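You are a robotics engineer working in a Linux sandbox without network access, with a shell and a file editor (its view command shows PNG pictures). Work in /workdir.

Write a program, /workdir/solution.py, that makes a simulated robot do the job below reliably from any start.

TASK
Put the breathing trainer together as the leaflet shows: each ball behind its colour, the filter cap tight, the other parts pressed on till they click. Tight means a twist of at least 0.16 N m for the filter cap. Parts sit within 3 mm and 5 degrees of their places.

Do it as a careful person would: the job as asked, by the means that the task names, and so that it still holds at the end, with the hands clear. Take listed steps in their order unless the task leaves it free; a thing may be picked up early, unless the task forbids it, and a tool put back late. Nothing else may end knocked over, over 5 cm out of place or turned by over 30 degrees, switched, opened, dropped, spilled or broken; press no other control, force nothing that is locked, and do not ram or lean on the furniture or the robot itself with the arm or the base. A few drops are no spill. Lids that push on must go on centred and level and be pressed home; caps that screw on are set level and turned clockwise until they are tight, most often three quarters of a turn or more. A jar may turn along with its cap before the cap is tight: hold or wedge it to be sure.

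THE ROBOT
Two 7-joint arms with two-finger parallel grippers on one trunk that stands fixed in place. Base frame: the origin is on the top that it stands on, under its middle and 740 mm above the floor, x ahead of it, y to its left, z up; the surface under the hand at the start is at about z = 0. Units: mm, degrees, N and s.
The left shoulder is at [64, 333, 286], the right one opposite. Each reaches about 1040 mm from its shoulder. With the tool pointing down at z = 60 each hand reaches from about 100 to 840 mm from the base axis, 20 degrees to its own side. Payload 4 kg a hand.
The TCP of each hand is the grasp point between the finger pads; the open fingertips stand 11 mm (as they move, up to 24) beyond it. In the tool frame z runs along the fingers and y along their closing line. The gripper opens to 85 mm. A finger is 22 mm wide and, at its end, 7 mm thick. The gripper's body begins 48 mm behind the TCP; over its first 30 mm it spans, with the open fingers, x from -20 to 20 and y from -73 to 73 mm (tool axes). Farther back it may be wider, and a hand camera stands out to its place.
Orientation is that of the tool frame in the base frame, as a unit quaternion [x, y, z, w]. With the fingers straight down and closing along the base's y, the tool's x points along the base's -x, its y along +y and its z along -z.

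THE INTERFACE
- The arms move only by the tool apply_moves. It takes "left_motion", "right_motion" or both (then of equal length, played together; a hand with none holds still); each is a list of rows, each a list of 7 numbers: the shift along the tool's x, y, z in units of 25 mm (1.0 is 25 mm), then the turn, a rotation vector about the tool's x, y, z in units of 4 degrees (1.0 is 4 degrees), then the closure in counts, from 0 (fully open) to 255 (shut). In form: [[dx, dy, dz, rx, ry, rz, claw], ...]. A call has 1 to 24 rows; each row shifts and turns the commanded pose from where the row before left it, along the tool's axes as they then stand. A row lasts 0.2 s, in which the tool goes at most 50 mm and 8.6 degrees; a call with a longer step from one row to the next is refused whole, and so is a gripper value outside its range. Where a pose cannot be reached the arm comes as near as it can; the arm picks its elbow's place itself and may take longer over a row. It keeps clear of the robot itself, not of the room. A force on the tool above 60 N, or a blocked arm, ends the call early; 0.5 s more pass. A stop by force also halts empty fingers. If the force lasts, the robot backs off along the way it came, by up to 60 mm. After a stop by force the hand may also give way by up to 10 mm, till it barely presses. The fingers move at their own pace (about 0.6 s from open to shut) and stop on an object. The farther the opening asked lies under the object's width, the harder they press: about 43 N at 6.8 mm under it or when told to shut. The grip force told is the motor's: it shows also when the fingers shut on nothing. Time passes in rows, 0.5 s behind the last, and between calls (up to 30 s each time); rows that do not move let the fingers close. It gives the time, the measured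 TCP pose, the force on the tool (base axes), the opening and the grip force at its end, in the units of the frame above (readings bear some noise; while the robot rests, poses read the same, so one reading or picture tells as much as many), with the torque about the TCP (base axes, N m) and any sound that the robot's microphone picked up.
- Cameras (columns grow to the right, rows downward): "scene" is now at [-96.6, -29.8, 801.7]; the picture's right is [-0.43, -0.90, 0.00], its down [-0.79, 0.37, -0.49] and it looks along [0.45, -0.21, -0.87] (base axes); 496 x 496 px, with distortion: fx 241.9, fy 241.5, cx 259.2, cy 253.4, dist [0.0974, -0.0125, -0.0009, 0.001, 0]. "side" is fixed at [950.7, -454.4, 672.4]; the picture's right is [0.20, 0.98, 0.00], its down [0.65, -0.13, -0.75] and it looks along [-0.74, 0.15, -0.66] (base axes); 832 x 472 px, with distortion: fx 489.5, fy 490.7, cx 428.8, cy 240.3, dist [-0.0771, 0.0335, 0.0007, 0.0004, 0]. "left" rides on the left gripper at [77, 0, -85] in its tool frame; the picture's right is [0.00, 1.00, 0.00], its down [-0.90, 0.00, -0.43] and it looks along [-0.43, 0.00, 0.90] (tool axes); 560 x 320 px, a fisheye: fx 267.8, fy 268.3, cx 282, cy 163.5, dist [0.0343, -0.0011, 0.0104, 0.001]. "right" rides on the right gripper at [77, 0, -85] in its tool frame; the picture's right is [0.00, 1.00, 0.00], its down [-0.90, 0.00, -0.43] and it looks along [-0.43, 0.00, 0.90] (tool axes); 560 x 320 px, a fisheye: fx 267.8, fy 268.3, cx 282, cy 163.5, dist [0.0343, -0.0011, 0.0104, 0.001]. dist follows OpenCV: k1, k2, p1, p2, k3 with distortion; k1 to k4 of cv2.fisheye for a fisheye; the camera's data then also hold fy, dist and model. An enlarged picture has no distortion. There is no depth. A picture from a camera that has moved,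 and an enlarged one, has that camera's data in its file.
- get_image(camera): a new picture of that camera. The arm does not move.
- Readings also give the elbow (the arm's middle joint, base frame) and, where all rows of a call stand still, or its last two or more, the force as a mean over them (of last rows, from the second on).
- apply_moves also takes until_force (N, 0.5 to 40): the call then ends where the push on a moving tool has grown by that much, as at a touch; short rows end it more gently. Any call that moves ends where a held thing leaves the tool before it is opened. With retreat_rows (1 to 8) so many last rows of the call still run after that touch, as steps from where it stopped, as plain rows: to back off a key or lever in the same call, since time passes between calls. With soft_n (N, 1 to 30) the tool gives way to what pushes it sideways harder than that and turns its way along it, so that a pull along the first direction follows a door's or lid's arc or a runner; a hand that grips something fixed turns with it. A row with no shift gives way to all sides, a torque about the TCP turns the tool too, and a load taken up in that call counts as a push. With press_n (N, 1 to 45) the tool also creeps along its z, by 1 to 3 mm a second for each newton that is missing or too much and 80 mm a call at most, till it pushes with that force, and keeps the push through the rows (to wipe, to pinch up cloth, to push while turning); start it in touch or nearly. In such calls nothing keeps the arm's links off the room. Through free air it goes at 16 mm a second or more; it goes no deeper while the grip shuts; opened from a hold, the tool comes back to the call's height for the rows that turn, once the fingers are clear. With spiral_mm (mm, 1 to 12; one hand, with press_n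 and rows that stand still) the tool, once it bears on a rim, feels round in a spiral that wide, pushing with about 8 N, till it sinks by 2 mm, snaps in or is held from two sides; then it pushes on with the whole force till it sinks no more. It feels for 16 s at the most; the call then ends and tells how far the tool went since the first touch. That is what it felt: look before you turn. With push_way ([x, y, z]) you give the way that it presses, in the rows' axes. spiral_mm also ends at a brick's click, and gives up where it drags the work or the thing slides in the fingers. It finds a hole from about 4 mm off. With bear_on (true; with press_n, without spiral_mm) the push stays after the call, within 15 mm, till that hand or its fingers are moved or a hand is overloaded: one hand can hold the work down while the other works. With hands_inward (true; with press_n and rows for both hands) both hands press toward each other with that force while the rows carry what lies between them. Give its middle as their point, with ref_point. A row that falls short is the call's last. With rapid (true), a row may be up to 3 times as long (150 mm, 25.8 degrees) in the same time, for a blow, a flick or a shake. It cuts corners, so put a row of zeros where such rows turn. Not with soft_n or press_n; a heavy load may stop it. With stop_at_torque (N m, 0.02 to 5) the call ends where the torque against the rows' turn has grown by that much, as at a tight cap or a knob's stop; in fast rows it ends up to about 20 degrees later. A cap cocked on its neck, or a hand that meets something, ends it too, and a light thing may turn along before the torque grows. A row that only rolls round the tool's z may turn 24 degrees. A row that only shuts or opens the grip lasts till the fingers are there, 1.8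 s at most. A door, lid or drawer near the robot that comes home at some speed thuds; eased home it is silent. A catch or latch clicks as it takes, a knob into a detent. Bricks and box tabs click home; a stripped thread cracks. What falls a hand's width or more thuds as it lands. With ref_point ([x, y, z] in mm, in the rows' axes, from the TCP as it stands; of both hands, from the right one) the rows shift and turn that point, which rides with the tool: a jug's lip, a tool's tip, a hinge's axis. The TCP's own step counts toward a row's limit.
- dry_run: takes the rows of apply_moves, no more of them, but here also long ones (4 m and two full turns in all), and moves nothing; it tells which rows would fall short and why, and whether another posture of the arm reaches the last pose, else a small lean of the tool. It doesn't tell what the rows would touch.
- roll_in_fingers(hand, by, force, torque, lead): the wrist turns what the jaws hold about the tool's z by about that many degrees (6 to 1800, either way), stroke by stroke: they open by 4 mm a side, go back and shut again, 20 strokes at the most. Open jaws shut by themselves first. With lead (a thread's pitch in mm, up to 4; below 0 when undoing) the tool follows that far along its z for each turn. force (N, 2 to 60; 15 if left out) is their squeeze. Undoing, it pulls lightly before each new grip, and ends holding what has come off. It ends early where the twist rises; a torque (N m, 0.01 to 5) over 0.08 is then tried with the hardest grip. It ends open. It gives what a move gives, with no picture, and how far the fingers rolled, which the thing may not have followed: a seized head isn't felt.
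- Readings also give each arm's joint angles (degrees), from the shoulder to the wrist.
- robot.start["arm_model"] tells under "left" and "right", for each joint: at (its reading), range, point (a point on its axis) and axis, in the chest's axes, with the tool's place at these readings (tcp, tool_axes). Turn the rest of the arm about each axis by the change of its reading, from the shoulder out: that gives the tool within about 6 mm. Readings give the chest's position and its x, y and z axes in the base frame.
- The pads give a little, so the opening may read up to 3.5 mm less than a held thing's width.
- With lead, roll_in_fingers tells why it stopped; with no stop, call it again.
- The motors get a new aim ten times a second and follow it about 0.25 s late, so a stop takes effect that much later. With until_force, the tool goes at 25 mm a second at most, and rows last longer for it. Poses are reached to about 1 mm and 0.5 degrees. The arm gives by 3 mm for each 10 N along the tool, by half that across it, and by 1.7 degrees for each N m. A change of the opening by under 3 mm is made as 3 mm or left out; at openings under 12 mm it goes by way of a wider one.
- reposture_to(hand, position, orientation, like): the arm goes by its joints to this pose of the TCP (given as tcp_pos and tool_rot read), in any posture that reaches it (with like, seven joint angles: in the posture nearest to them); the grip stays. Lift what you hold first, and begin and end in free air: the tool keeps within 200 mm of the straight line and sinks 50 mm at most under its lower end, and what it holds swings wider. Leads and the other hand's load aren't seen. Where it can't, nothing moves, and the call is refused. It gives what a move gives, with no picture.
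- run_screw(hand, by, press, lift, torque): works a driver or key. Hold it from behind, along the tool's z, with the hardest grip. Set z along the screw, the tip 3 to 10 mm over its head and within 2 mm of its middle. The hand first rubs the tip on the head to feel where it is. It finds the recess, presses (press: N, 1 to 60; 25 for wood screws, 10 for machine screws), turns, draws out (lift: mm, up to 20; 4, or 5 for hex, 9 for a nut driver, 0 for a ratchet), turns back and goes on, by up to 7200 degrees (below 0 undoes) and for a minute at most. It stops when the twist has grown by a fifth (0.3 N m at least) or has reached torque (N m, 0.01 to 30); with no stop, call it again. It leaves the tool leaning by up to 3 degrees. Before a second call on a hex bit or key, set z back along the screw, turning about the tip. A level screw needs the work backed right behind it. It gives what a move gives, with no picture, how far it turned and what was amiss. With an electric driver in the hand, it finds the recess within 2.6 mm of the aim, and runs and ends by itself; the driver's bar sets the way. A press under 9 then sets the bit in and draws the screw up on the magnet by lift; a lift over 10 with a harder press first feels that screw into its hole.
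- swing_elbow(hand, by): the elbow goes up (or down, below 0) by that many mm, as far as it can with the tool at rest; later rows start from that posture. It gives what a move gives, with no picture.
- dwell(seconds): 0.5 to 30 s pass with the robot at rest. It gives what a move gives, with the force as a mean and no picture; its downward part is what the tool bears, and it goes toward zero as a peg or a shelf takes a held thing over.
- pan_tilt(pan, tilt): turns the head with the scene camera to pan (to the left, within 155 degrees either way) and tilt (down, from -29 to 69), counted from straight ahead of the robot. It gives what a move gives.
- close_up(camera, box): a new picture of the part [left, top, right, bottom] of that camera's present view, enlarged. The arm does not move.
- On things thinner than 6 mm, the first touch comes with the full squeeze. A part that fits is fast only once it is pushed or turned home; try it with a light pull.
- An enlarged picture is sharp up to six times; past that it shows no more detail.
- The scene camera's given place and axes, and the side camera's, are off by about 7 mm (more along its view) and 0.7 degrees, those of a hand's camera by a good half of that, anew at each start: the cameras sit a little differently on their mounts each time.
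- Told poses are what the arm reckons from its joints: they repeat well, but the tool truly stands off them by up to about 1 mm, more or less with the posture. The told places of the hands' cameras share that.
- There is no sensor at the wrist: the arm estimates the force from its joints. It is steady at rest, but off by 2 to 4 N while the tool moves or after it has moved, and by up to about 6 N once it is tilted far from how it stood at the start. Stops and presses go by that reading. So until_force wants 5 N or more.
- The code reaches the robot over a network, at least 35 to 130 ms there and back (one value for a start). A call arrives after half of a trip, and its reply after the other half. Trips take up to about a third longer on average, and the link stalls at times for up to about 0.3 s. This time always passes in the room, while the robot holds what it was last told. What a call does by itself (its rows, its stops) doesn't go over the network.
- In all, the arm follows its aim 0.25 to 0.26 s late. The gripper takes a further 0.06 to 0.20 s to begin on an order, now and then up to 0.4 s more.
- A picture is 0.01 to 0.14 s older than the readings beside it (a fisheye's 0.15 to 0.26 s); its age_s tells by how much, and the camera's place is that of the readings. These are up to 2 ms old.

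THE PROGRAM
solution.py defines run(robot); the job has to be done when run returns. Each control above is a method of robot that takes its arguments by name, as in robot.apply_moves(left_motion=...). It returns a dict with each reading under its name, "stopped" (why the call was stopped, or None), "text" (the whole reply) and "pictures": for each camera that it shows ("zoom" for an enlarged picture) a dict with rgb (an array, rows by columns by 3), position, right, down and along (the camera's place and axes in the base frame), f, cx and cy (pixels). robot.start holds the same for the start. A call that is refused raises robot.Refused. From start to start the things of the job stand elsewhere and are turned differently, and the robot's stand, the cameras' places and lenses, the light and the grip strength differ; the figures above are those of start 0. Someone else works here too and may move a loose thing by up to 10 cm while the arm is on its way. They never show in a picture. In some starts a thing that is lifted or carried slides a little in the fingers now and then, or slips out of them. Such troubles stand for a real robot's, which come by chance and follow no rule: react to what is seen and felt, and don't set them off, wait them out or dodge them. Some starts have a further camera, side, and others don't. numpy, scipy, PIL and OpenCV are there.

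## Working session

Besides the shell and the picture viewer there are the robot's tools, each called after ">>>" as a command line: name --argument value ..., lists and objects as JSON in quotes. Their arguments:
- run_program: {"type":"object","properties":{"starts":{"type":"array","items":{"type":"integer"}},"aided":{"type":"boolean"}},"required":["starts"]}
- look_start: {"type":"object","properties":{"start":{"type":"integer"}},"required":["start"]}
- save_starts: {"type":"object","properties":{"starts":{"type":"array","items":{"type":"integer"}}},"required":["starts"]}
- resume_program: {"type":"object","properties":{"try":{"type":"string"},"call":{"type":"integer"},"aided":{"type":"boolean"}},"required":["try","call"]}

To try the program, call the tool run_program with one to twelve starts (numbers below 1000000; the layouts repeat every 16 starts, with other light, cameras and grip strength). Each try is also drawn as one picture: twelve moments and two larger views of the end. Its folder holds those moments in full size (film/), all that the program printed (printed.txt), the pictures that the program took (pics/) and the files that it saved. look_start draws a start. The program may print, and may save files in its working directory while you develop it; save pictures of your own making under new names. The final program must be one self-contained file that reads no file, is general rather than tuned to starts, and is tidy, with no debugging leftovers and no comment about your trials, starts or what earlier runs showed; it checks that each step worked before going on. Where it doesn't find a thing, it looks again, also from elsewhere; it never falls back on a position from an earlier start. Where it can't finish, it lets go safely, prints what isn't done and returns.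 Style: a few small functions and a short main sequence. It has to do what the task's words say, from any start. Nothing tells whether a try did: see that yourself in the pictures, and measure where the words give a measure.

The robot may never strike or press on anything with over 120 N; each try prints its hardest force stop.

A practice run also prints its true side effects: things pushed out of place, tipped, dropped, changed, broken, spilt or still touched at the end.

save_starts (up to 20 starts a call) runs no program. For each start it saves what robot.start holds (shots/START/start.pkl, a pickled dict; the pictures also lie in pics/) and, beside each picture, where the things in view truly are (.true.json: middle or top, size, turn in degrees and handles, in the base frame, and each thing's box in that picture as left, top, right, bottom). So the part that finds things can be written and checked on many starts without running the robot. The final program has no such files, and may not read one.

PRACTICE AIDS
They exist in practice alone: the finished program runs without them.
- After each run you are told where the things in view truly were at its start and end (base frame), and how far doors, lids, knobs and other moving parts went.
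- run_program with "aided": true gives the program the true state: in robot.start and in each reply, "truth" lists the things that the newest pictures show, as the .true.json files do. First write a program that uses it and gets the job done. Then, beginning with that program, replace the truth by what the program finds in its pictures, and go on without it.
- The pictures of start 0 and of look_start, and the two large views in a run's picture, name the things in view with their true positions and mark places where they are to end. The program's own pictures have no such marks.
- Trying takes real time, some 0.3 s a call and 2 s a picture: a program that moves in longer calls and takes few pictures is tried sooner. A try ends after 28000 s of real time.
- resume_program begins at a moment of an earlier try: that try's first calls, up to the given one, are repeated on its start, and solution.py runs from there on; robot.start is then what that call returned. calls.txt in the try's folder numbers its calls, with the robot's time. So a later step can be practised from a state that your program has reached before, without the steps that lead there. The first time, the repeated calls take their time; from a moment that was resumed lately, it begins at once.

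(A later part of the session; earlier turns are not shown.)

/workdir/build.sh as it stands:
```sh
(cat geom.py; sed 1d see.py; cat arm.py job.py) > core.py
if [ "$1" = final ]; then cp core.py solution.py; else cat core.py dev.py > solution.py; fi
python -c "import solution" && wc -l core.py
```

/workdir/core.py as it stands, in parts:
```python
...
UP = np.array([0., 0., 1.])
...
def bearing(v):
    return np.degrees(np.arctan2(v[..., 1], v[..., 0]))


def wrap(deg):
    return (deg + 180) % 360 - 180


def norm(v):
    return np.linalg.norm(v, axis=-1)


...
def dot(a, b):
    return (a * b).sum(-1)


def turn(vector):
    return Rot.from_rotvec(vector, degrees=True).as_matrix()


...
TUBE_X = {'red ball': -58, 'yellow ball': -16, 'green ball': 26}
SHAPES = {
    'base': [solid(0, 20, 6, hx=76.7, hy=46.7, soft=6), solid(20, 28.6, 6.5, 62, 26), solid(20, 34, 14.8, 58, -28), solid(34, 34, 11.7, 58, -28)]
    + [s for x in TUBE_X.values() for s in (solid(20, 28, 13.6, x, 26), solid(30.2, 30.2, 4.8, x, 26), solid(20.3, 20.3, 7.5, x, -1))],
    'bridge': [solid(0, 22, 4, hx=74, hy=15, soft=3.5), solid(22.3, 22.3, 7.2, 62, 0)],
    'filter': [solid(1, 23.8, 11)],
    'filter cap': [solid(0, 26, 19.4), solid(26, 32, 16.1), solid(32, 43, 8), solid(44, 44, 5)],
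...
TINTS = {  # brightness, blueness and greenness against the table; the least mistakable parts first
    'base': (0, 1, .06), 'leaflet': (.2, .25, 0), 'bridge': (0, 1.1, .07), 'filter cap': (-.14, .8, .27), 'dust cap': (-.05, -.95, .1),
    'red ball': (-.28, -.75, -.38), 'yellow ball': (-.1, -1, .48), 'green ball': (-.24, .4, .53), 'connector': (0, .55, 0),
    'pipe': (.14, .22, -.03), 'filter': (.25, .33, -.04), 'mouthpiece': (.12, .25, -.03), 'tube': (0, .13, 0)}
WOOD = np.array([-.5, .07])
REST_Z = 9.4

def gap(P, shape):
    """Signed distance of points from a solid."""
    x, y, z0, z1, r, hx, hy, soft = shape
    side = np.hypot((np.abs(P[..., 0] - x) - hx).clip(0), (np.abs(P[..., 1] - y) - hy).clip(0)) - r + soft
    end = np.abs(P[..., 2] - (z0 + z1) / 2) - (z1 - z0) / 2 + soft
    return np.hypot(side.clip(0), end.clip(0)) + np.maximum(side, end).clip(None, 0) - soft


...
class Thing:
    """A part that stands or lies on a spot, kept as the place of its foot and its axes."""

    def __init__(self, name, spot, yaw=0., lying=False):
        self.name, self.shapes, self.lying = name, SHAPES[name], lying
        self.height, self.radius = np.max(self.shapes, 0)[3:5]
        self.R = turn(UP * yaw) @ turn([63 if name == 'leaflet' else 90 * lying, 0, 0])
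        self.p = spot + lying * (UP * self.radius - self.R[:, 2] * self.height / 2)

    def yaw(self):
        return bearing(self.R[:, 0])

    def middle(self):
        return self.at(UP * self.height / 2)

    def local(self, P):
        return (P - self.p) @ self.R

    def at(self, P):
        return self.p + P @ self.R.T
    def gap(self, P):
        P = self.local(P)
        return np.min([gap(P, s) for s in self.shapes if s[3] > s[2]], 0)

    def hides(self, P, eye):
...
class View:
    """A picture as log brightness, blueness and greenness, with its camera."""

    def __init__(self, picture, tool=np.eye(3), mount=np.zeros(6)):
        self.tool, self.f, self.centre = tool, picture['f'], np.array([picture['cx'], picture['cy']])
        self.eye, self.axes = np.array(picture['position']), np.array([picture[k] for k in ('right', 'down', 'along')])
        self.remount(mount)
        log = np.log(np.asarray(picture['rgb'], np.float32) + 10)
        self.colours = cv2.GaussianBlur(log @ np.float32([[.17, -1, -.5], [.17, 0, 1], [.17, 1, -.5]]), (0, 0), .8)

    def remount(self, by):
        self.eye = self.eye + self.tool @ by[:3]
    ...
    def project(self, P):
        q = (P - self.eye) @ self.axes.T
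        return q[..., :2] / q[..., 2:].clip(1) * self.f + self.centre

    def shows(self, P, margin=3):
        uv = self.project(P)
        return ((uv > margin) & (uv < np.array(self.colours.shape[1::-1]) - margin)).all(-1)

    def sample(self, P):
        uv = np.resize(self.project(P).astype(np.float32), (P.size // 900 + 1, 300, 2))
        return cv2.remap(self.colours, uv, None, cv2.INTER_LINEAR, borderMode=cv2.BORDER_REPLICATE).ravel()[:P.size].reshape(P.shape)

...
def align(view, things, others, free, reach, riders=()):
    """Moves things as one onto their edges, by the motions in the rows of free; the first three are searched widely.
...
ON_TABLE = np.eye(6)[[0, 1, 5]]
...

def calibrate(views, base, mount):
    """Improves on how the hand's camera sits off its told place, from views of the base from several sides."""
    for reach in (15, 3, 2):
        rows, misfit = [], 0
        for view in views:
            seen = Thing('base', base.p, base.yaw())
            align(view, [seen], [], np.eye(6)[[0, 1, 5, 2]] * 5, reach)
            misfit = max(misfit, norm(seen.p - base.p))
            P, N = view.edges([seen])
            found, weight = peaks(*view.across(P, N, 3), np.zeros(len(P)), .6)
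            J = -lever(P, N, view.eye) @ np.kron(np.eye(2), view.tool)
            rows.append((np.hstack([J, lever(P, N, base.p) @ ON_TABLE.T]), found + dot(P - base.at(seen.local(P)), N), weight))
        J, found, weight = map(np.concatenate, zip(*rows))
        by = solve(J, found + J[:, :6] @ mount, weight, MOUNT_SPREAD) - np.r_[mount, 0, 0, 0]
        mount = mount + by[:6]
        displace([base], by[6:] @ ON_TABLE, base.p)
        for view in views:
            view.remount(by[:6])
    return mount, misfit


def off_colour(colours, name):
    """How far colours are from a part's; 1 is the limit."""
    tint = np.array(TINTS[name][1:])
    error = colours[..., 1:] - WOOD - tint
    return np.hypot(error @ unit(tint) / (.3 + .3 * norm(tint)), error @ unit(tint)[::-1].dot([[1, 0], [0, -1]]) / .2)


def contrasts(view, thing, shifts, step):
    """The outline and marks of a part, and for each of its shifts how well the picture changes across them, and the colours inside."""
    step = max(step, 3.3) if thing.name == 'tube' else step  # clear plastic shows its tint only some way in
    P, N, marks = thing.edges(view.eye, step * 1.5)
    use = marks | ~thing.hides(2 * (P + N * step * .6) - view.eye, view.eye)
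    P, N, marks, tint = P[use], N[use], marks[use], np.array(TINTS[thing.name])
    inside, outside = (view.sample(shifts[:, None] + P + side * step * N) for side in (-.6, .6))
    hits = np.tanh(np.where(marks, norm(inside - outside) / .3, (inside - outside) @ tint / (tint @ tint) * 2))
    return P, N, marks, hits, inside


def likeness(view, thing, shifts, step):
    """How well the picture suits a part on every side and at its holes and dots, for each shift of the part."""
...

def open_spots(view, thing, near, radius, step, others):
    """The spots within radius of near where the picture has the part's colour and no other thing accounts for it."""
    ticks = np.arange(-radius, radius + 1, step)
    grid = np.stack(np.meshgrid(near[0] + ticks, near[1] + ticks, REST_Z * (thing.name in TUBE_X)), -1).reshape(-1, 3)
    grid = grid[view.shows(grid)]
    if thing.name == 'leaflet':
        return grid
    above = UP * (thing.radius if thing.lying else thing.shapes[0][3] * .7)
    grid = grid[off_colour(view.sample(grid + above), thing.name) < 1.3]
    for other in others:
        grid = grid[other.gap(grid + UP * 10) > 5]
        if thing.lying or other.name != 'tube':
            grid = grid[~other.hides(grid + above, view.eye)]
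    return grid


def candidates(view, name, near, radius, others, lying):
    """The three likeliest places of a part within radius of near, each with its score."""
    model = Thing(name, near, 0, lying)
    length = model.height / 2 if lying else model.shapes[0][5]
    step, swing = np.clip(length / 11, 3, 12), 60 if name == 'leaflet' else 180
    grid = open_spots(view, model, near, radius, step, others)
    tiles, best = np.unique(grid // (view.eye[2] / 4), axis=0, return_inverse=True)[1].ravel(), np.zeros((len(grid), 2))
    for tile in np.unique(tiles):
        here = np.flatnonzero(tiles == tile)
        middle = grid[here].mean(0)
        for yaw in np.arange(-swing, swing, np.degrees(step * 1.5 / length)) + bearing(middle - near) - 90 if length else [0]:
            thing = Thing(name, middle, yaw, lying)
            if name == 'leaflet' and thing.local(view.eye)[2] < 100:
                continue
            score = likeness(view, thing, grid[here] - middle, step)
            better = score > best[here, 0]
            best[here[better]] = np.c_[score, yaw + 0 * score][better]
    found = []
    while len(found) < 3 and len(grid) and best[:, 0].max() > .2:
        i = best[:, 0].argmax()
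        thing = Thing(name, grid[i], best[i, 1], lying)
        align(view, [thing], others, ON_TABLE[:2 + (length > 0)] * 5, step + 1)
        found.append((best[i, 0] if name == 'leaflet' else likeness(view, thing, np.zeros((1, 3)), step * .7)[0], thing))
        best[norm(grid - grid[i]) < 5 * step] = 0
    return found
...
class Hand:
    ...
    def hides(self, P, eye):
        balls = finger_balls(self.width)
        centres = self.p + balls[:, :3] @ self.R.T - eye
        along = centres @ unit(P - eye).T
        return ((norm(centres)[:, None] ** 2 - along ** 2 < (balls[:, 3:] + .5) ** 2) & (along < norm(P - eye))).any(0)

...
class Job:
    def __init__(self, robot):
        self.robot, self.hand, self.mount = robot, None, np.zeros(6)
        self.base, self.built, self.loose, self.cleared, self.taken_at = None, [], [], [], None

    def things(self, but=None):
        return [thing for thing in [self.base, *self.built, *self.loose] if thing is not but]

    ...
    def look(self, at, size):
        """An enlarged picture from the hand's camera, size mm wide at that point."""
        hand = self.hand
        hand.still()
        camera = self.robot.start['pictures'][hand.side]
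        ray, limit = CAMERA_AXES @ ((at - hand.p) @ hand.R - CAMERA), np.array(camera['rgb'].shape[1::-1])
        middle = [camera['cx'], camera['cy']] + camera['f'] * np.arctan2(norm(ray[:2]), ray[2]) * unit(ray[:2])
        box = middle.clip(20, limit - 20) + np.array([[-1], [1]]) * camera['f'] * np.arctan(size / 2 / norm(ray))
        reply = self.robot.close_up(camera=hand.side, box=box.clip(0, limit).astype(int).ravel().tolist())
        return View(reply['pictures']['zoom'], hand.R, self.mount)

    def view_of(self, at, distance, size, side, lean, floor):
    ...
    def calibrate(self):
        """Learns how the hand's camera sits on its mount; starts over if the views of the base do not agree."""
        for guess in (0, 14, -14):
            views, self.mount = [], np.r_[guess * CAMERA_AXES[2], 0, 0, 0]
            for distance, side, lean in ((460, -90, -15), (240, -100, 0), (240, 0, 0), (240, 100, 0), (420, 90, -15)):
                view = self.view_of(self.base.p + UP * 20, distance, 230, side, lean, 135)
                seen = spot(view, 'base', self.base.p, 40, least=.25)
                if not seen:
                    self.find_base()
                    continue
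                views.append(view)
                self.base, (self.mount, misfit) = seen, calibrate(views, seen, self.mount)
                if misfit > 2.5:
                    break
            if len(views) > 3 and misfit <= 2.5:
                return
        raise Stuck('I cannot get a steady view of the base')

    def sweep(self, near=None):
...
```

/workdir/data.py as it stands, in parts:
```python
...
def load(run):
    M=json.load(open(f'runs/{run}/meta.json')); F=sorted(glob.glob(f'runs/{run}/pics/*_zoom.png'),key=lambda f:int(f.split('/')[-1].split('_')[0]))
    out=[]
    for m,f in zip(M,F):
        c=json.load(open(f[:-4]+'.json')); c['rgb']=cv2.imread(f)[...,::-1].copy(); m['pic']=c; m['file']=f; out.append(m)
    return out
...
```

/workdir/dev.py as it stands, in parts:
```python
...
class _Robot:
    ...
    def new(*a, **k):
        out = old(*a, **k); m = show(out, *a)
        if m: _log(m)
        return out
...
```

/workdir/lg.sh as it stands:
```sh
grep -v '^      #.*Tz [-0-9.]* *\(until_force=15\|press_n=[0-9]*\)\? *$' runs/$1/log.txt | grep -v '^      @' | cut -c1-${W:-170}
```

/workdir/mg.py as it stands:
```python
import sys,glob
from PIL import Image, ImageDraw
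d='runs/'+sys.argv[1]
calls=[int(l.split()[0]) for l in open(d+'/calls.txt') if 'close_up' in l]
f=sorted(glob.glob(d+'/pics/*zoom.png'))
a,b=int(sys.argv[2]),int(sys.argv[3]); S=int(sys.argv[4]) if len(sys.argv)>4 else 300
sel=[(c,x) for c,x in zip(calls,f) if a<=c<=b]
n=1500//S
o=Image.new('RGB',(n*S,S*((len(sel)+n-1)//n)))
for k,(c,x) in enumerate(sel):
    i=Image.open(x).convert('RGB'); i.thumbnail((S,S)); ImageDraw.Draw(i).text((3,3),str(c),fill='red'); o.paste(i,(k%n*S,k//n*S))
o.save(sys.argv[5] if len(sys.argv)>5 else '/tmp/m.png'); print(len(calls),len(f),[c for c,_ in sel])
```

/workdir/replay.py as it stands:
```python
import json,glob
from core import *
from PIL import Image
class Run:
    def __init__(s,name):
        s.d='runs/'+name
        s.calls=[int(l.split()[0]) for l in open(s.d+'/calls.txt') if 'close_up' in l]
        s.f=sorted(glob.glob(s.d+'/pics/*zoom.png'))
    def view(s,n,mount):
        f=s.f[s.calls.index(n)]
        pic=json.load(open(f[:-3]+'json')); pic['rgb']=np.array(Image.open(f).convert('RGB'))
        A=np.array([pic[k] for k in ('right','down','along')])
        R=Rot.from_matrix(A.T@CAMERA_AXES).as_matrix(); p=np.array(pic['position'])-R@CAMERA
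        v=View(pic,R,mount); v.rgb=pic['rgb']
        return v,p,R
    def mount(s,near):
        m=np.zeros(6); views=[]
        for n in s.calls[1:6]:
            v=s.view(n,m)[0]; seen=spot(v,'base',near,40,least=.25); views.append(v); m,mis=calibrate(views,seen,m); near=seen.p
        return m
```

View /tmp/m2.png

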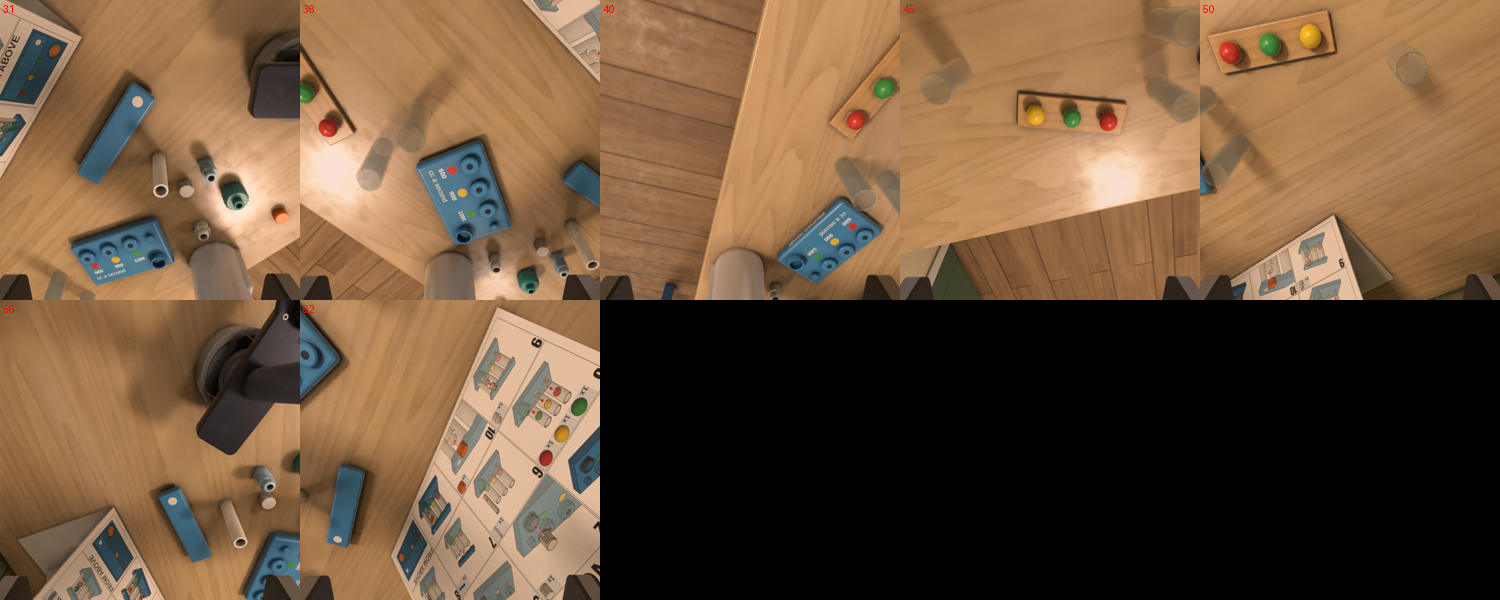

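```bash
cd /workdir && grep -a "mount" runs/045_start143/log.txt; cat > cs.py <<'E'
import glob,json,pickle,os
from replay import *
NAME = {'trainer base': 'base', 'top bridge': 'bridge', 'air filter': 'filter', 'clear tube': 'tube', 'air pipe': 'pipe', 'ribbed connector': 'connector'}
out=[];seen=set()
for m in sorted(glob.glob('runs/0[2-4]*/meta.json')):
    name=m.split('/')[1]; st=name.split('start')[1]
    if st in seen: continue
    meta=json.load(open(m))
    if not meta[1].get('truth'): continue
    try: r=Run(name)
    except Exception: continue
    if len(r.f)!=len(r.calls): continue
    seen.add(st); woods=[]; cols={}
    for e in meta[1:]:
        if e['tag']!='start': break
        v=r.view(e['n'],np.array(e['mount']))[0]
        if len(woods)<5: woods.append(np.median(v.colours.reshape(-1,3),0)); continue
        for u in e['truth'] or []:
            n=NAME.get(u['name'],u['name'])
            if n not in TINTS or n in('leaflet','base','bridge'): continue
            t=Thing(n,np.array(u['centre'])*[1,1,0]+UP*REST_Z*(n in TUBE_X))
            if not v.shows(t.middle(),30): continue
            P,N,marks,hits,inside=contrasts(v,t,np.zeros((1,3)),2.1)
            if hits.mean()>.4: cols.setdefault(n,[]).append(np.median(inside[0,~marks],0))
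    out.append((st,np.array(woods),{k:np.median(c,0) for k,c in cols.items()}))
pickle.dump(out,open('/tmp/cs.pkl','wb'))
E
time python cs.py; python - <<'E'
import pickle,numpy as np,sys
sys.path.insert(0,'/workdir')
from core import *
np.set_printoptions(precision=2,suppress=True,linewidth=200)
o=pickle.load(open('/tmp/cs.pkl','rb')); print(len(o))
W=np.array([np.median(w,0) for _,w,_ in o]); print('wood',W.mean(0),W.std(0),W.min(0),W.max(0), 'within',np.mean([w.std(0) for _,w,_ in o],0))
for n in TINTS:
    i=[k for k,(s,w,c) in enumerate(o) if n in c]
    if not i: continue
    C=np.array([o[k][2][n] for k in i]); D=C-W[i]
    fixed=off_colour(C,n); adap=off_colour(np.c_[D[:,0],D[:,1:]+WOOD],n)
    print(f'{n:12s}',len(i),'tint',TINTS[n][1:],'mean',D.mean(0)[1:],'sd fixed',C.std(0)[1:],'sd rel',D.std(0)[1:],'worst fixed',np.sort(fixed)[-3:],'worst rel',np.sort(adap)[-3:])
print([(s,np.median(w,0)) for s,w,c in o if s=='148'])
E
```

```text
  mount [-1.96, 0.04, 6.91, -0.0, 0.01, -0.0] misfit 0.3
  mount [0.65, 13.85, 8.96, -0.07, 0.15, -0.0] misfit 1.1
  mount [5.1, 13.43, 8.86, -0.3, 0.13, -0.0] misfit 0.8
  mount [3.2, 9.65, 9.17, -0.52, -0.01, -0.01] misfit 2.4
  mount [1.12, -0.23, 7.91, -0.65, 0.39, -0.01] misfit 6.5
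  mount [-2.07, 0.02, 7.18, 0.0, 0.01, 0.0] misfit 0.3
  mount [0.85, 12.52, 8.88, -0.04, 0.13, -0.0] misfit 0.6
  mount [5.87, 13.67, 8.94, -0.28, 0.04, -0.0] misfit 0.4
  mount [4.41, 9.23, 9.07, -0.53, -0.2, -0.01] misfit 2.1
  mount [1.25, -0.81, 8.08, -0.74, 0.36, -0.01] misfit 5.1
  mount [-2.12, -0.02, 7.24, 0.0, 0.01, 0.0] misfit 0.3
  mount [-1.01, 12.29, 8.77, -0.07, 0.12, -0.0] misfit 0.9
  mount [-3.02, -1.65, 7.86, -0.25, 0.91, -0.0] misfit 0.6
  mount [-2.97, -1.55, 7.91, -0.23, 0.91, -0.0] misfit 0.6
  mount [-2.86, -1.23, 7.82, -0.15, 0.9, -0.0] misfit 0.6
28
wood [ 2.49 -0.43  0.07] [0.06 0.07 0.01] [ 2.38 -0.62  0.05] [ 2.57 -0.32  0.1 ] within [0.02 0.02 0.  ]
filter cap   28 tint (0.8, 0.27) mean [0.57 0.17] sd fixed [0.08 0.03] sd rel [0.03 0.02] worst fixed [0.5  0.63 0.87] worst rel [0.57 0.59 0.67]
dust cap     28 tint (-0.95, 0.1) mean [-0.68  0.01] sd fixed [0.15 0.03] sd rel [0.14 0.03] worst fixed [0.98 1.32 1.37] worst rel [0.99 1.07 1.15]
red ball     28 tint (-0.75, -0.38) mean [-0.67 -0.29] sd fixed [0.08 0.03] sd rel [0.06 0.02] worst fixed [0.53 0.56 0.71] worst rel [0.45 0.45 0.46]
yellow ball  28 tint (-1, 0.48) mean [-0.83  0.35] sd fixed [0.09 0.04] sd rel [0.07 0.04] worst fixed [0.64 0.67 0.72] worst rel [0.56 0.59 0.6 ]
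green ball   28 tint (0.4, 0.53) mean [0.17 0.4 ] sd fixed [0.07 0.04] sd rel [0.04 0.04] worst fixed [0.74 0.89 1.15] worst rel [0.92 0.95 1.03]
connector    28 tint (0.55, 0) mean [ 0.46 -0.03] sd fixed [0.08 0.01] sd rel [0.05 0.  ] worst fixed [0.3  0.35 0.68] worst rel [0.39 0.4  0.49]
pipe         28 tint (0.22, -0.03) mean [ 0.17 -0.03] sd fixed [0.06 0.01] sd rel [0.02 0.  ] worst fixed [0.34 0.36 0.42] worst rel [0.25 0.25 0.28]
filter       27 tint (0.33, -0.04) mean [ 0.24 -0.04] sd fixed [0.07 0.01] sd rel [0.02 0.01] worst fixed [0.26 0.28 0.66] worst rel [0.31 0.32 0.34]
mouthpiece   27 tint (0.25, -0.03) mean [ 0.25 -0.05] sd fixed [0.08 0.01] sd rel [0.04 0.01] worst fixed [0.5  0.5  0.52] worst rel [0.18 0.19 0.24]
tube         28 tint (0.13, 0) mean [ 0.08 -0.01] sd fixed [0.07 0.01] sd rel [0.04 0.  ] worst fixed [0.37 0.4  0.5 ] worst rel [0.28 0.29 0.38]
[('148', array([ 2.46, -0.62,  0.05], dtype=float32))]
real	0m7.570s
user	0m6.803s
sys	0m0.474s
```

```bash
cd /workdir && W=150 sh lg.sh 045_start143 | sed -n '/DEV DROP/,/== filter cap/p' | grep -av "cand\|SEARCH" | head -42; python mg.py 045_start143 104 135 250 /tmp/m2.png; echo; W=150 sh lg.sh 045_start141 | sed -n '/== mouthpiece/,$p' | head -20
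```

```text
  DEV DROP [ 59. -29. 102.]
  RESTS [532.0, -386.0, 11.0] [240. -18.  11.] tilt 90
  aim None
    #113 conf filter 0.74 q0.59 [ 529.1 -398.1   11. ] 162.4 err[ 0.7 -0.7  0. ] tilt90
  take filter lying True at [ 533.2 -386.9   11. ] H-107 L15 True
      #119 t258.0 [ 365.  -437.    27.6] w 21.6 47.9 F [ 0.2  1.8 -0.9] Tz 0.13 until_force=6 stopped in row 1 (right hand): the force on the tool cha
  put [ 365.  -436.9   28.6] H60 L15
    #129 conf filter 0.83 q0.62 [ 376.2 -417.3   11. ] -29.4 err[0.4 0.4 0. ] tilt90
  take filter lying True at [ 369.9 -427.4   11. ] H-120 L30 True
      #134 t292.0 [ 381.7 -446.3   29.3] w 21.6 59.2 F [0.2 2.  1.6] Tz 0.21 until_force=6 stopped in row 1 (right hand): the force on the tool change
  put [ 381.9 -446.2   28.8] H-60 L30
    #144 conf filter 0.91 q0.66 [ 364.6 -415.6   11. ] 29.0 err[0.4 0.  0. ] tilt90
  take filter lying True at [ 370.7 -425.8   11. ] H-61 L30 True
      #149 t320.0 [ 383.1 -446.5   29.4] w 21.6 59.6 F [0.  1.9 1.1] Tz 0.21 until_force=6 stopped in row 1 (right hand): the force on the tool change
  put [ 382.7 -445.8   28.8] H-60 L30
    #159 conf filter 0.92 q0.67 [ 365.6 -416.3   11. ] 31.2 err[-0.3  0.5  0. ] tilt90
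  take filter lying True at [ 372.3 -426.2   11. ] H-59 L15 True
      #164 t348.6 [ 379.9 -444.6   28.5] w 21.6 59.3 F [1.2 1.7 0.5] Tz 0.13 until_force=6 stopped in row 1 (right hand): the force on the tool change
  put [ 379.6 -444.1   28.6] H-60 L15
    #174 conf filter 0.89 q0.51 [ 364.6 -418.    11. ] 31.5 err[-0.2 -0.1  0. ] tilt90
  take filter lying True at [ 370.8 -428.1   11. ] H121 L-20 True
      #179 t381.4 [ 360.2 -442.9   28.4] w 21.6 59.5 F [-0.1  2.5  0.8] Tz 0.06 until_force=6 stopped in row 1 (right hand): the force on the tool cha
  put [ 360.3 -443.3   28.8] H60 L-20
    #189 conf filter 0.79 q0.61 [ 376.2 -414.5   11. ] -29.2 err[0.4 0.1 0. ] tilt90
  take filter lying True at [ 370.5 -424.9   11. ] H-119 L15 True
      #194 t415.8 [ 361.8 -439.9   28.7] w 21.6 59.4 F [1.2 1.1 0.5] Tz 0.11 until_force=6 stopped in row 1 (right hand): the force on the tool change
  put [ 361.5 -439.9   28.6] H-120 L15
    #204 conf filter 0.86 q0.53 [ 376.9 -413.1   11. ] -29.3 err[1.1 0.5 0. ] tilt90
  take filter lying True at [ 370.9 -423.4   11. ] H60 L-20 True
      #209 t450.7 [ 360.6 -440.8   28.5] w 21.6 59.4 F [-0.4  1.7  1.1] Tz -0.02 until_force=6 stopped in row 1 (right hand): the force on the tool ch
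  put [ 361.1 -440.7   28.8] H60 L-20
    #219 conf filter 0.79 q0.62 [ 364.  -434.8   11. ] 149.7 err[ 0.  -0.5  0. ] tilt90
  take filter lying True at [ 370.4 -424.8   11. ] H60 L0 True
      #225 t491.1 [ 362.2 -437.1   27. ] w 21.6 47.7 F [1.  1.7 0. ] Tz 0.03 until_force=6 stopped in row 1 (right hand): the force on the tool change
  put [ 362.5 -436.8   26.5] H-120 L0
    #235 conf filter 0.83 q0.63 [ 374.5 -412.4   11. ] -30.9 err[0.4 0.4 0. ] tilt90
  take filter lying True at [ 368.1 -422.5   11. ] H-121 L0 True
      #240 t527.6 [ 360.1 -435.4   26.8] w 21.6 42.8 F [-0.9  1.6 -0.1] Tz 0.05 until_force=6 stopped in row 1 (right hand): the force on the tool cha
  put [ 360.5 -435.9   26.5] H-120 L0
    #250 conf filter 0.79 q0.63 [ 376.8 -415.    11. ] -30.3 err[0.8 0.7 0. ] tilt90
  take filter lying True at [ 371.3 -425.6   11. ] H60 L15 True
      #255 t564.2 [ 363.6 -431.4   28.7] w 21.9 53.4 F [0.5 1.1 0.2] Tz -0.01 until_force=6 stopped in row 1 (right hand): the force on the tool chang
134 134 [105, 109, 113, 125, 129]

== mouthpiece #560 cpu 287
  plan mouthpiece H-40 L10 -> H-6 L10 cost 0.0
    #564 conf mouthpiece 0.94 q0.66 [ 313.6 -549.9    0. ] 0.0 err[0.6 0.1 0.2] tilt0
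    #567 conf mouthpiece 0.84 q0.63 [ 313.6 -549.4    0. ] 0.0 err[0.6 0.6 0.2] tilt0
      #569 t1226.3 [ 315.2 -550.1  215.1] w 32.4 0.0 F [-1.2 -0.7 -0.3] Tz -0.03 heard: thud
  DEV DROP [272. -67. 215.]
  TRAVEL MISS [ 315.2 -550.2  214.6] [ 233.1 -351.   181.4] H-6 L10 J[-66  18 -31 107   9  64  -9]
  aim None
    #576 cand mouthpiece LYING 0.69 [ 410.7 -505.9   14.1] -165 
  SEARCH ['mouthpiece']
  STUCK the mouthpiece lies where I cannot take it
DROPSUM mouthpiece #560-577 from [272. -67. 215.] rests None -> the mouthpiece lies where I cannot take it
END clicks 4 cpu 299.615599104
```

View /tmp/m2.png

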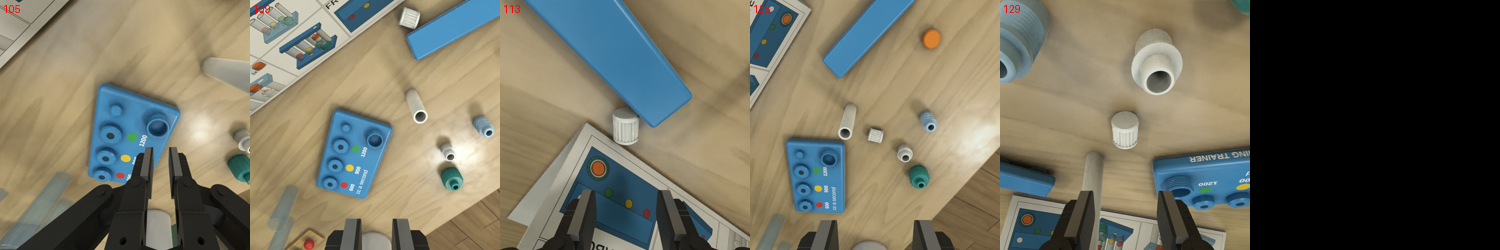

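```bash
cd /workdir && python - <<'E'
from replay import *
ims=[]
for name,a,k in (('045_start140',197,(3,4)),('045_start142',257,(3,4)),('045_start140',455,(3,4))):
    r=Run(name); c=[n for n in r.calls if n>a]
    for i in k: ims.append(Image.open(r.f[r.calls.index(c[i])]).convert('RGB').resize((500,500))); print(name,c[i])
o=Image.new('RGB',(1500,1000))
for k,i in enumerate(ims): o.paste(i,(k//2*500,k%2*500))
o.save('/tmp/m.png')
E
```

```text
045_start140 214
045_start140 218
045_start142 276
045_start142 280
045_start140 471
045_start140 475
```

View /tmp/m.png

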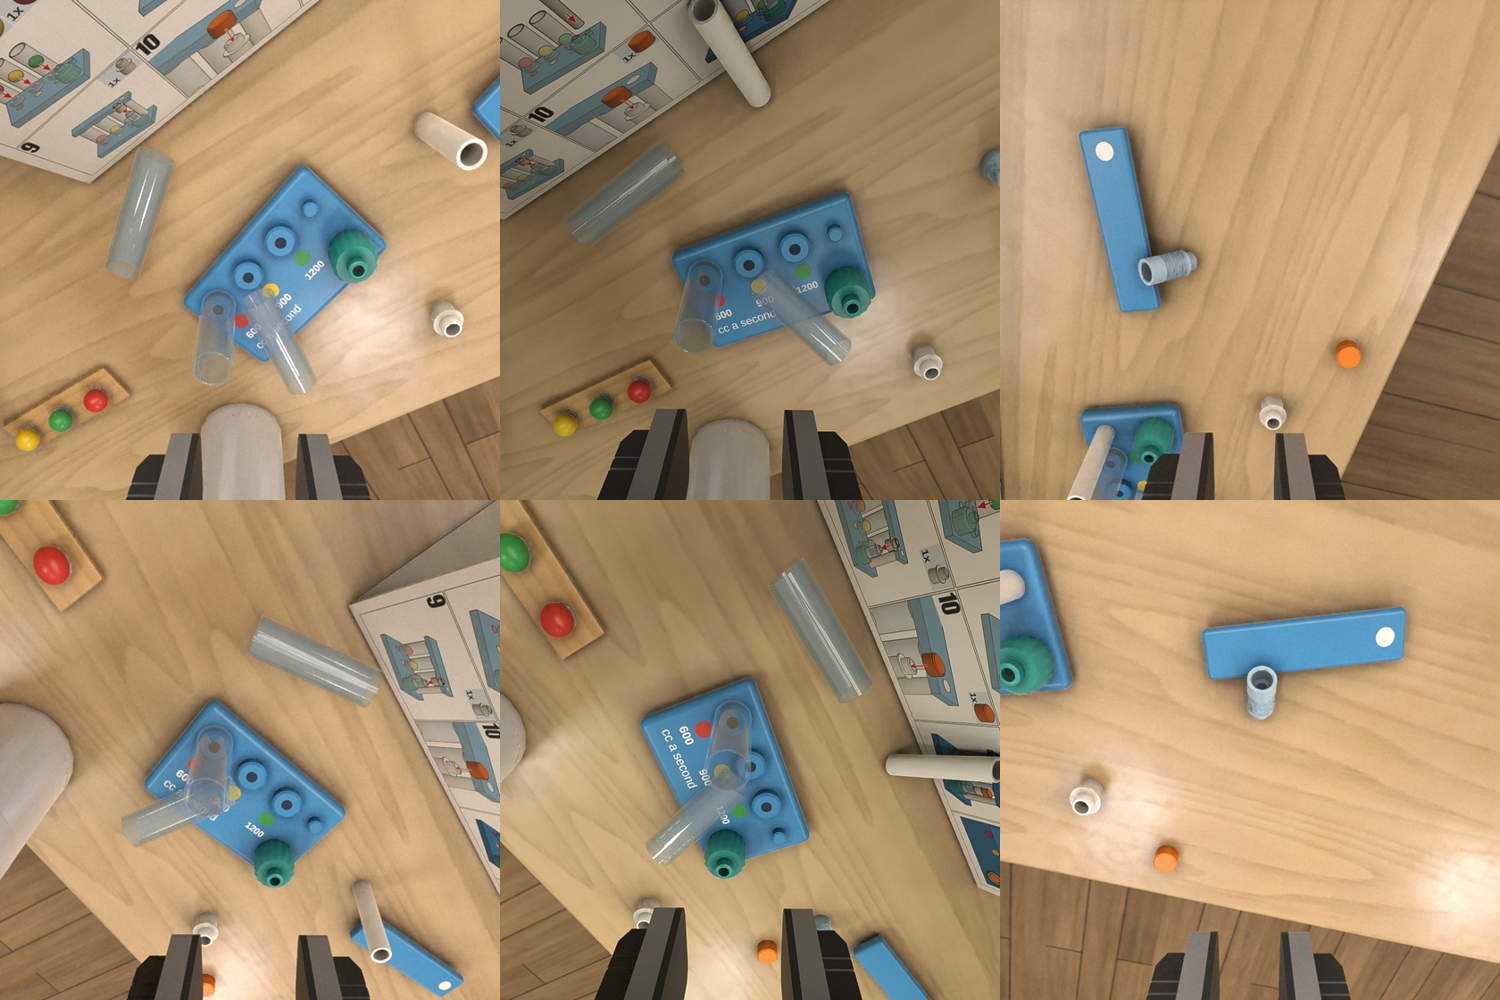

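```bash
cd /workdir && cp core.py core_old.py && python - <<'E'
def sub(f,*pairs):
    s=open(f).read()
    for a,b in pairs:
        assert s.count(a)==1,(f,a,s.count(a))
        s=s.replace(a,b)
    open(f,'w').write(s)
sub('geom.py',
('''    """A part that stands or lies on a spot, kept as the place of its foot and its axes."""

    def __init__(self, name, spot, yaw=0., lying=False):
        self.name, self.shapes, self.lying = name, SHAPES[name], lying
        self.height, self.radius = np.max(self.shapes, 0)[3:5]
        self.R = turn(UP * yaw) @ turn([63 if name == 'leaflet' else 90 * lying, 0, 0])
        self.p = spot + lying * (UP * self.radius - self.R[:, 2] * self.height / 2)

    def yaw(self):
        return bearing(self.R[:, 0])
''','''    """A part that rests on a spot, upright or tilted toward yaw; kept as the place of its foot and its axes."""

    def __init__(self, name, spot, yaw=0., tilt=0):
        self.name, self.shapes, self.lying = name, SHAPES[name], tilt > 0
        self.height, self.radius, hx, hy = np.max(self.shapes, 0)[3:7]
        self.half, self.held_at = np.array([self.radius + hx, self.radius + hy, self.height / 2]), self.height / 2
        self.R = turn(UP * yaw) @ turn([63 * (name == 'leaflet'), tilt, 0])
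        self.p = spot + self.lying * (UP * self.span(UP) - self.R[:, 2] * self.height) / 2

    def yaw(self):
        return wrap(bearing(self.R[:, 1]) - 90)

    def tilt(self):
        return np.degrees(np.arccos(self.R[2, 2].clip(-1, 1)))

    def span(self, way):
        return 2 * np.abs(way @ self.R) @ self.half
'''),
("'filter cap': (-.14, .8, .27), 'dust cap': (-.05, -.95, .1),","'filter cap': (-.14, .68, .22), 'dust cap': (-.05, -.8, .04),"),
("'red ball': (-.28, -.75, -.38), 'yellow ball': (-.1, -1, .48), 'green ball': (-.24, .4, .53),","'red ball': (-.28, -.72, -.33), 'yellow ball': (-.1, -.92, .41), 'green ball': (-.24, .26, .46),"),
("WOOD = np.array([-.5, .07])\nREST_Z = 9.4","WOOD = np.array([0, -.5, .07])\nREST_Z, PLATE_Z = 9.4, 20"))
sub('see.py',
('''    """A picture as log brightness, blueness and greenness, with its camera."""

    def __init__(self, picture, tool=np.eye(3), mount=np.zeros(6)):''','''    """A picture as log brightness, and as blueness and greenness against the table's wood, with its camera."""

    def __init__(self, picture, tool=np.eye(3), mount=np.zeros(6), wood=WOOD):'''),
('''        self.colours = cv2.GaussianBlur(log @ np.float32([[.17, -1, -.5], [.17, 0, 1], [.17, 1, -.5]]), (0, 0), .8)
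''','''        self.colours = cv2.GaussianBlur(log @ np.float32([[.17, -1, -.5], [.17, 0, 1], [.17, 1, -.5]]) - np.float32(wood), (0, 0), .8)
'''),
('''    def shows(self, P, margin=3):''','''    def on_table(self, uv):
        ray = np.r_[(uv - self.centre) / self.f, 1] @ self.axes
        return self.eye - ray * self.eye[2] / ray[2]

    def shows(self, P, margin=3):'''),
('''def calibrate(views, base, mount):
    """Improves on how the hand's camera sits off its told place, from views of the base from several sides."""
    for reach in (15, 3, 2):
        rows, misfit = [], 0
        for view in views:
            seen = Thing('base', base.p, base.yaw())
''','''def calibrate(views, base, mount):
    """Improves on how the hand's camera sits off its told place. Takes views from several sides, each with the base's pixel."""
    for reach in (8, 4, 3, 2):
        rows, misfit = [], 0
        for view, pixel in views.items():
            seen = Thing('base', view.on_table(pixel), base.yaw())
'''),
('''            misfit = max(misfit, norm(seen.p - base.p))
''','''            views[view], misfit = view.project(seen.p), max(misfit, norm(seen.p - base.p))
'''),
("    error = colours[..., 1:] - WOOD - tint\n","    error = colours[..., 1:] - tint\n"),
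('''    P, N, marks, tint = P[use], N[use], marks[use], np.array(TINTS[thing.name])
    inside, outside = (view.sample(shifts[:, None] + P + side * step * N) for side in (-.6, .6))
    hits = np.tanh(np.where(marks, norm(inside - outside) / .3, (inside - outside) @ tint / (tint @ tint) * 2))
    return P, N, marks, hits, inside
''','''    P, N, marks = P[use], N[use], marks[use]
    inside, outside = (view.sample(shifts[:, None] + P + side * step * N) for side in (-.6, .6))
    backdrop = (outside[..., 1:2] > .65) * np.float32(TINTS['base']) * (thing.name not in ('base', 'bridge', 'leaflet'))
    tint = np.float32(TINTS[thing.name]) - cover * backdrop
    hits = np.tanh(np.where(marks, norm(inside - outside) / .3, dot(inside - outside, tint) / dot(tint, tint) * 2))
    return P, N, marks, hits, inside - (1 - cover) * backdrop
'''),
("    step = max(step, 3.3) if thing.name == 'tube' else step  # clear plastic shows its tint only some way in\n",
 "    step, cover = (max(step, 3.3), .3) if thing.name == 'tube' else (step, 1)  # clear plastic shows its tint only some way in\n"))
s=open('see.py').read()
a=s.index('def open_spots(')
s=s[:a]+'''def open_spots(view, thing, near, radius, step, others):
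    """The spots round near and level with it where the picture has the part's colour and no other thing accounts for it."""
    ticks = np.arange(-radius, radius + 1, step)
    grid = np.stack(np.meshgrid(near[0] + ticks, near[1] + ticks, near[2]), -1).reshape(-1, 3)
    grid = grid[view.shows(grid)]
    if thing.name == 'leaflet':
        return grid
    above, raised = UP * (thing.span(UP) / 2 if thing.lying else thing.shapes[0][3] * .7), near[2] == PLATE_Z
    if raised:
        grid = grid[np.any([other.gap(grid) < 4 for other in others if other.name in ('base', 'bridge')], 0)]
    if not raised or thing.name != 'tube':
        grid = grid[off_colour(view.sample(grid + above), thing.name) < 1.3]
    for other in others:
        grid = grid[other.gap(grid + (above if thing.lying else UP * 10)) > 5]
        if thing.lying or other.name != 'tube':
            grid = grid[~other.hides(grid + above, view.eye)]
    return grid


def candidates(view, name, near, radius, others, tilt):
    """The three likeliest places of a part with that tilt within radius of near, each with its score."""
    model = Thing(name, near, 0, tilt)
    length = model.shapes[0][5] or model.height / 2 * (0 < tilt < 180)
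    step, swing = np.clip(length / 11, 3, 12), 60 if name == 'leaflet' else 180
    grid = open_spots(view, model, near, radius, step, others)
    tiles, best = np.unique(grid // (view.eye[2] / 4), axis=0, return_inverse=True)[1].ravel(), np.zeros((len(grid), 2))
    for tile in np.unique(tiles):
        here = np.flatnonzero(tiles == tile)
        middle = grid[here].mean(0)
        for yaw in np.arange(-swing, swing, np.degrees(step * 1.5 / length)) + bearing(middle - near) - 90 if length else [0]:
            thing = Thing(name, middle, yaw, tilt)
            if name == 'leaflet' and thing.local(view.eye)[2] < 100:
                continue
            score = likeness(view, thing, grid[here] - middle, step)
            better = score > best[here, 0]
            best[here[better]] = np.c_[score, yaw + 0 * score][better]
    found = []
    while len(found) < 3 and len(grid) and best[:, 0].max() > .2:
        i = best[:, 0].argmax()
        thing = Thing(name, grid[i], best[i, 1], tilt)
        align(view, [thing], others, freedom(thing), step + 1)
        found.append((best[i, 0] if name == 'leaflet' else likeness(view, thing, np.zeros((1, 3)), step * .7)[0], thing))
        best[norm(grid - grid[i]) < 5 * step] = 0
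    return found


def freedom(thing):
    """The motions by which a resting thing may be off."""
    if thing.lying and thing.tilt() < 170:
        return np.vstack([ON_TABLE * 5, np.r_[UP * .5, 0, 0, 0], np.r_[0, 0, 0, thing.R[:, 1] * 2]])
    return ON_TABLE[:2 + (thing.shapes[0][5] > 0)] * 5


def resting_poses(name, fallen):
    """The levels and tilts at which a part may rest; the commonest first."""
    if not fallen:
        return [(REST_Z * (name in TUBE_X), 0)]
    if name in TUBE_X:
        return [(0, 0), (REST_Z, 0), (PLATE_Z, 0)]
    tilts = {'bridge': (0, 180), 'dust cap': (0, 90, 180)}.get(name, (0, 90))
    slants = {'bridge': (), 'dust cap': (), 'filter': (45,), 'tube': (35, 72), 'pipe': (35, 72)}.get(name, (50, 125))
    return [*product((0, PLATE_Z), tilts), *product([0], slants)]


def spot(view, name, near, radius, others=(), least=None, fallen=False):
    """The part of that name in the view, or None. Pale parts and the bridge are easily mistaken, so they need a higher score."""
    found = [(least or (.45 if name in ('base', 'leaflet', 'filter cap', 'dust cap', *TUBE_X) else .66), None)]
    for rank, (level, tilt) in enumerate(resting_poses(name, fallen)):
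        found += [(score - .01 * rank, thing) for score, thing in candidates(view, name, np.r_[near[:2], level], radius, others, tilt)]
    return max(found, key=lambda f: f[0])[1]
'''
open('see.py','w').write(s)
sub('job.py',
("        self.robot, self.hand, self.mount = robot, None, np.zeros(6)\n","        self.robot, self.hand, self.mount, self.wood = robot, None, np.zeros(6), WOOD\n"),
("hand.R, self.mount)\n","hand.R, self.mount, self.wood)\n"),
('''        """Learns how the hand's camera sits on its mount; starts over if the views of the base do not agree."""
        for guess in (0, 14, -14):
            views, self.mount = [], np.r_''','''        """Learns how the hand's camera sits on its mount and how it sees the table's colour.
        Starts over if the views of the base do not agree."""
        for guess in (0, 14, -14):
            views, self.mount = {}, np.r_'''),
("                views.append(view)\n","                views[view] = view.project(seen.p)\n"),
('''misfit <= 2.5:
                return
''','''misfit <= 2.5:
                self.wood = WOOD + np.median([np.median(view.colours, (0, 1)) for view in views], 0)
                return
'''))
E
tail -3 bak44/see.py | cat -A | cut -c1-60; head -3 arm.py; sh build.sh final
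cat > tc.py <<'E'
import glob,json,sys,importlib
import numpy as np
from PIL import Image
from multiprocessing import Pool
np.set_printoptions(precision=2,suppress=True,linewidth=200)
NAME = {'trainer base': 'base', 'top bridge': 'bridge', 'air filter': 'filter', 'clear tube': 'tube', 'air pipe': 'pipe', 'ribbed connector': 'connector'}
def pics(name):
    d='runs/'+name; calls=[int(l.split()[0]) for l in open(d+'/calls.txt') if 'close_up' in l]; f=sorted(glob.glob(d+'/pics/*zoom.png'))
    return dict(zip(calls,f)) if len(f)==len(calls) else None
def view(C,f,mount,*wood):
    pic=json.load(open(f[:-3]+'json')); pic['rgb']=np.array(Image.open(f).convert('RGB'))
    A=np.array([pic[k] for k in ('right','down','along')]); R=C.Rot.from_matrix(A.T@C.CAMERA_AXES).as_matrix()
    v=C.View(pic,R,mount,*wood); v.rgb=pic['rgb']; return v
def one(name):
    meta=json.load(open(f'runs/{name}/meta.json')); F=pics(name); out=[]
    T={}
    for e in meta:
        if e['tag']=='start':
            for u in e['truth'] or []: T[(NAME.get(u['name'],u['name']),*np.round(np.array(u['centre'])/15))]=u
    b=[u for k,u in T.items() if k[0]=='base'][0]
    for mod in ('core_old','core'):
        C=importlib.import_module(mod); new=mod=='core'; m=np.zeros(6); views={} if new else []; near=np.array(b['centre'])*[1,1,0]; worst=0
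        for e in meta[1:6]:
            v=view(C,F[e['n']],m); seen=C.spot(v,'base',near,40,least=.25)
            if not seen: return None
            if new: views[v]=v.project(seen.p)
            else: views.append(v)
            m,mis=C.calibrate(views,seen,m); near=seen.p; worst=max(worst,mis)
        wood=[C.WOOD+np.median([np.median(v.colours,(0,1)) for v in views],0)] if new else []
        names=sorted([n for n,_ in C.STEPS],key=list(C.TINTS).index); things=[seen]; errs=[]
        sv=view(C,F[meta[0]['n']],np.zeros(6)); things+=filter(None,[C.spot(sv,'leaflet',seen.p,450)])
        for e in [e for e in meta[6:] if e['tag']=='start']:
            v=view(C,F[e['n']],m,*wood)
            for n in list(names):
                t=C.spot(v,n,v.eye,600,things)
                if t: things.append(t); names.remove(n); errs.append(min([np.linalg.norm(t.middle()-u['centre']) for k,u in T.items() if k[0]==n],default=-1))
        out.append(f"{m} mis {worst:.1f} err {np.linalg.norm((near-b['centre'])[:2]):.1f} worst {max(errs):.1f} left {names}")
    return name[4:]+' '+' | '.join(out)
if __name__=='__main__':
    L={}
    for m in sorted(glob.glob('runs/0[3-9]*/meta.json')):
        n=m.split('/')[1]
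        if json.load(open(m))[1].get('truth') and pics(n): L[n.split('start')[1]]=n
    for r in Pool(4).map(one,list(L.values())): print(r)
E
nproc; time OMP_NUM_THREADS=1 python tc.py | tr -s ' '
```

```text
    if fallen and name not in ('bridge', *TUBE_X):$
        found += candidates(view, name, near, radius, others
    return max([(least, None)] + found, key=lambda f: f[0])[


# ---------------------------------------------------------------- the arm
1105 core.py
2
Still running in the background as job /tmp/bash_jobs.1000/8865b73dd545 (pid 4774).
```

```bash
cd /workdir && cat > ed.py <<'E'
def sub(f,*pairs):
    s=open(f).read()
    for a,b in pairs:
        assert s.count(a)==1,(f,a,s.count(a))
        s=s.replace(a,b)
    open(f,'w').write(s)
def between(f,a,b,new):
    s=open(f).read(); i=s.index(a); j=s.index(b,i)
    open(f,'w').write(s[:i]+new+s[j:])
E
top -bn1 | head -12; cat /tmp/bash_jobs.1000/8865b73dd545/stderr | tail -5
```

```text
top - 10:53:45 up  3:30,  0 users,  load average: 6.22, 5.47, 3.93
Tasks: 87 total, 5 running, 82 sleep, 0 d-sleep, 0 stopped, 0 zombie
%Cpu(s):100.0 us,  0.0 sy,  0.0 ni,  0.0 id,  0.0 wa,  0.0 hi,  0.0 si,  0.0 st 
MiB Mem :   3984.7 total,   3009.5 free,    911.5 used,    300.3 buff/cache     
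MiB Swap:      0.0 total,      0.0 free,      0.0 used.   3073.2 avail Mem 

  PID USER      PR  NI    VIRT    RES    SHR S  %CPU  %MEM     TIME+ COMMAND
 4795 agent     20   0  539040 184448  44828 R  49.5   4.5   4:44.04 python3.13
 4796 agent     20   0  540160 185460  44864 R  49.5   4.5   4:57.55 python3.13
 4798 agent     20   0  535408 180784  44828 R  49.5   4.4   4:50.73 python3.13
 4797 agent     20   0  539152 184384  44860 R  44.6   4.5   4:49.60 python3.13
    1 root      10 -10   65592  13476  10036 S   0.0   0.3   1:20.16 process_a+
```

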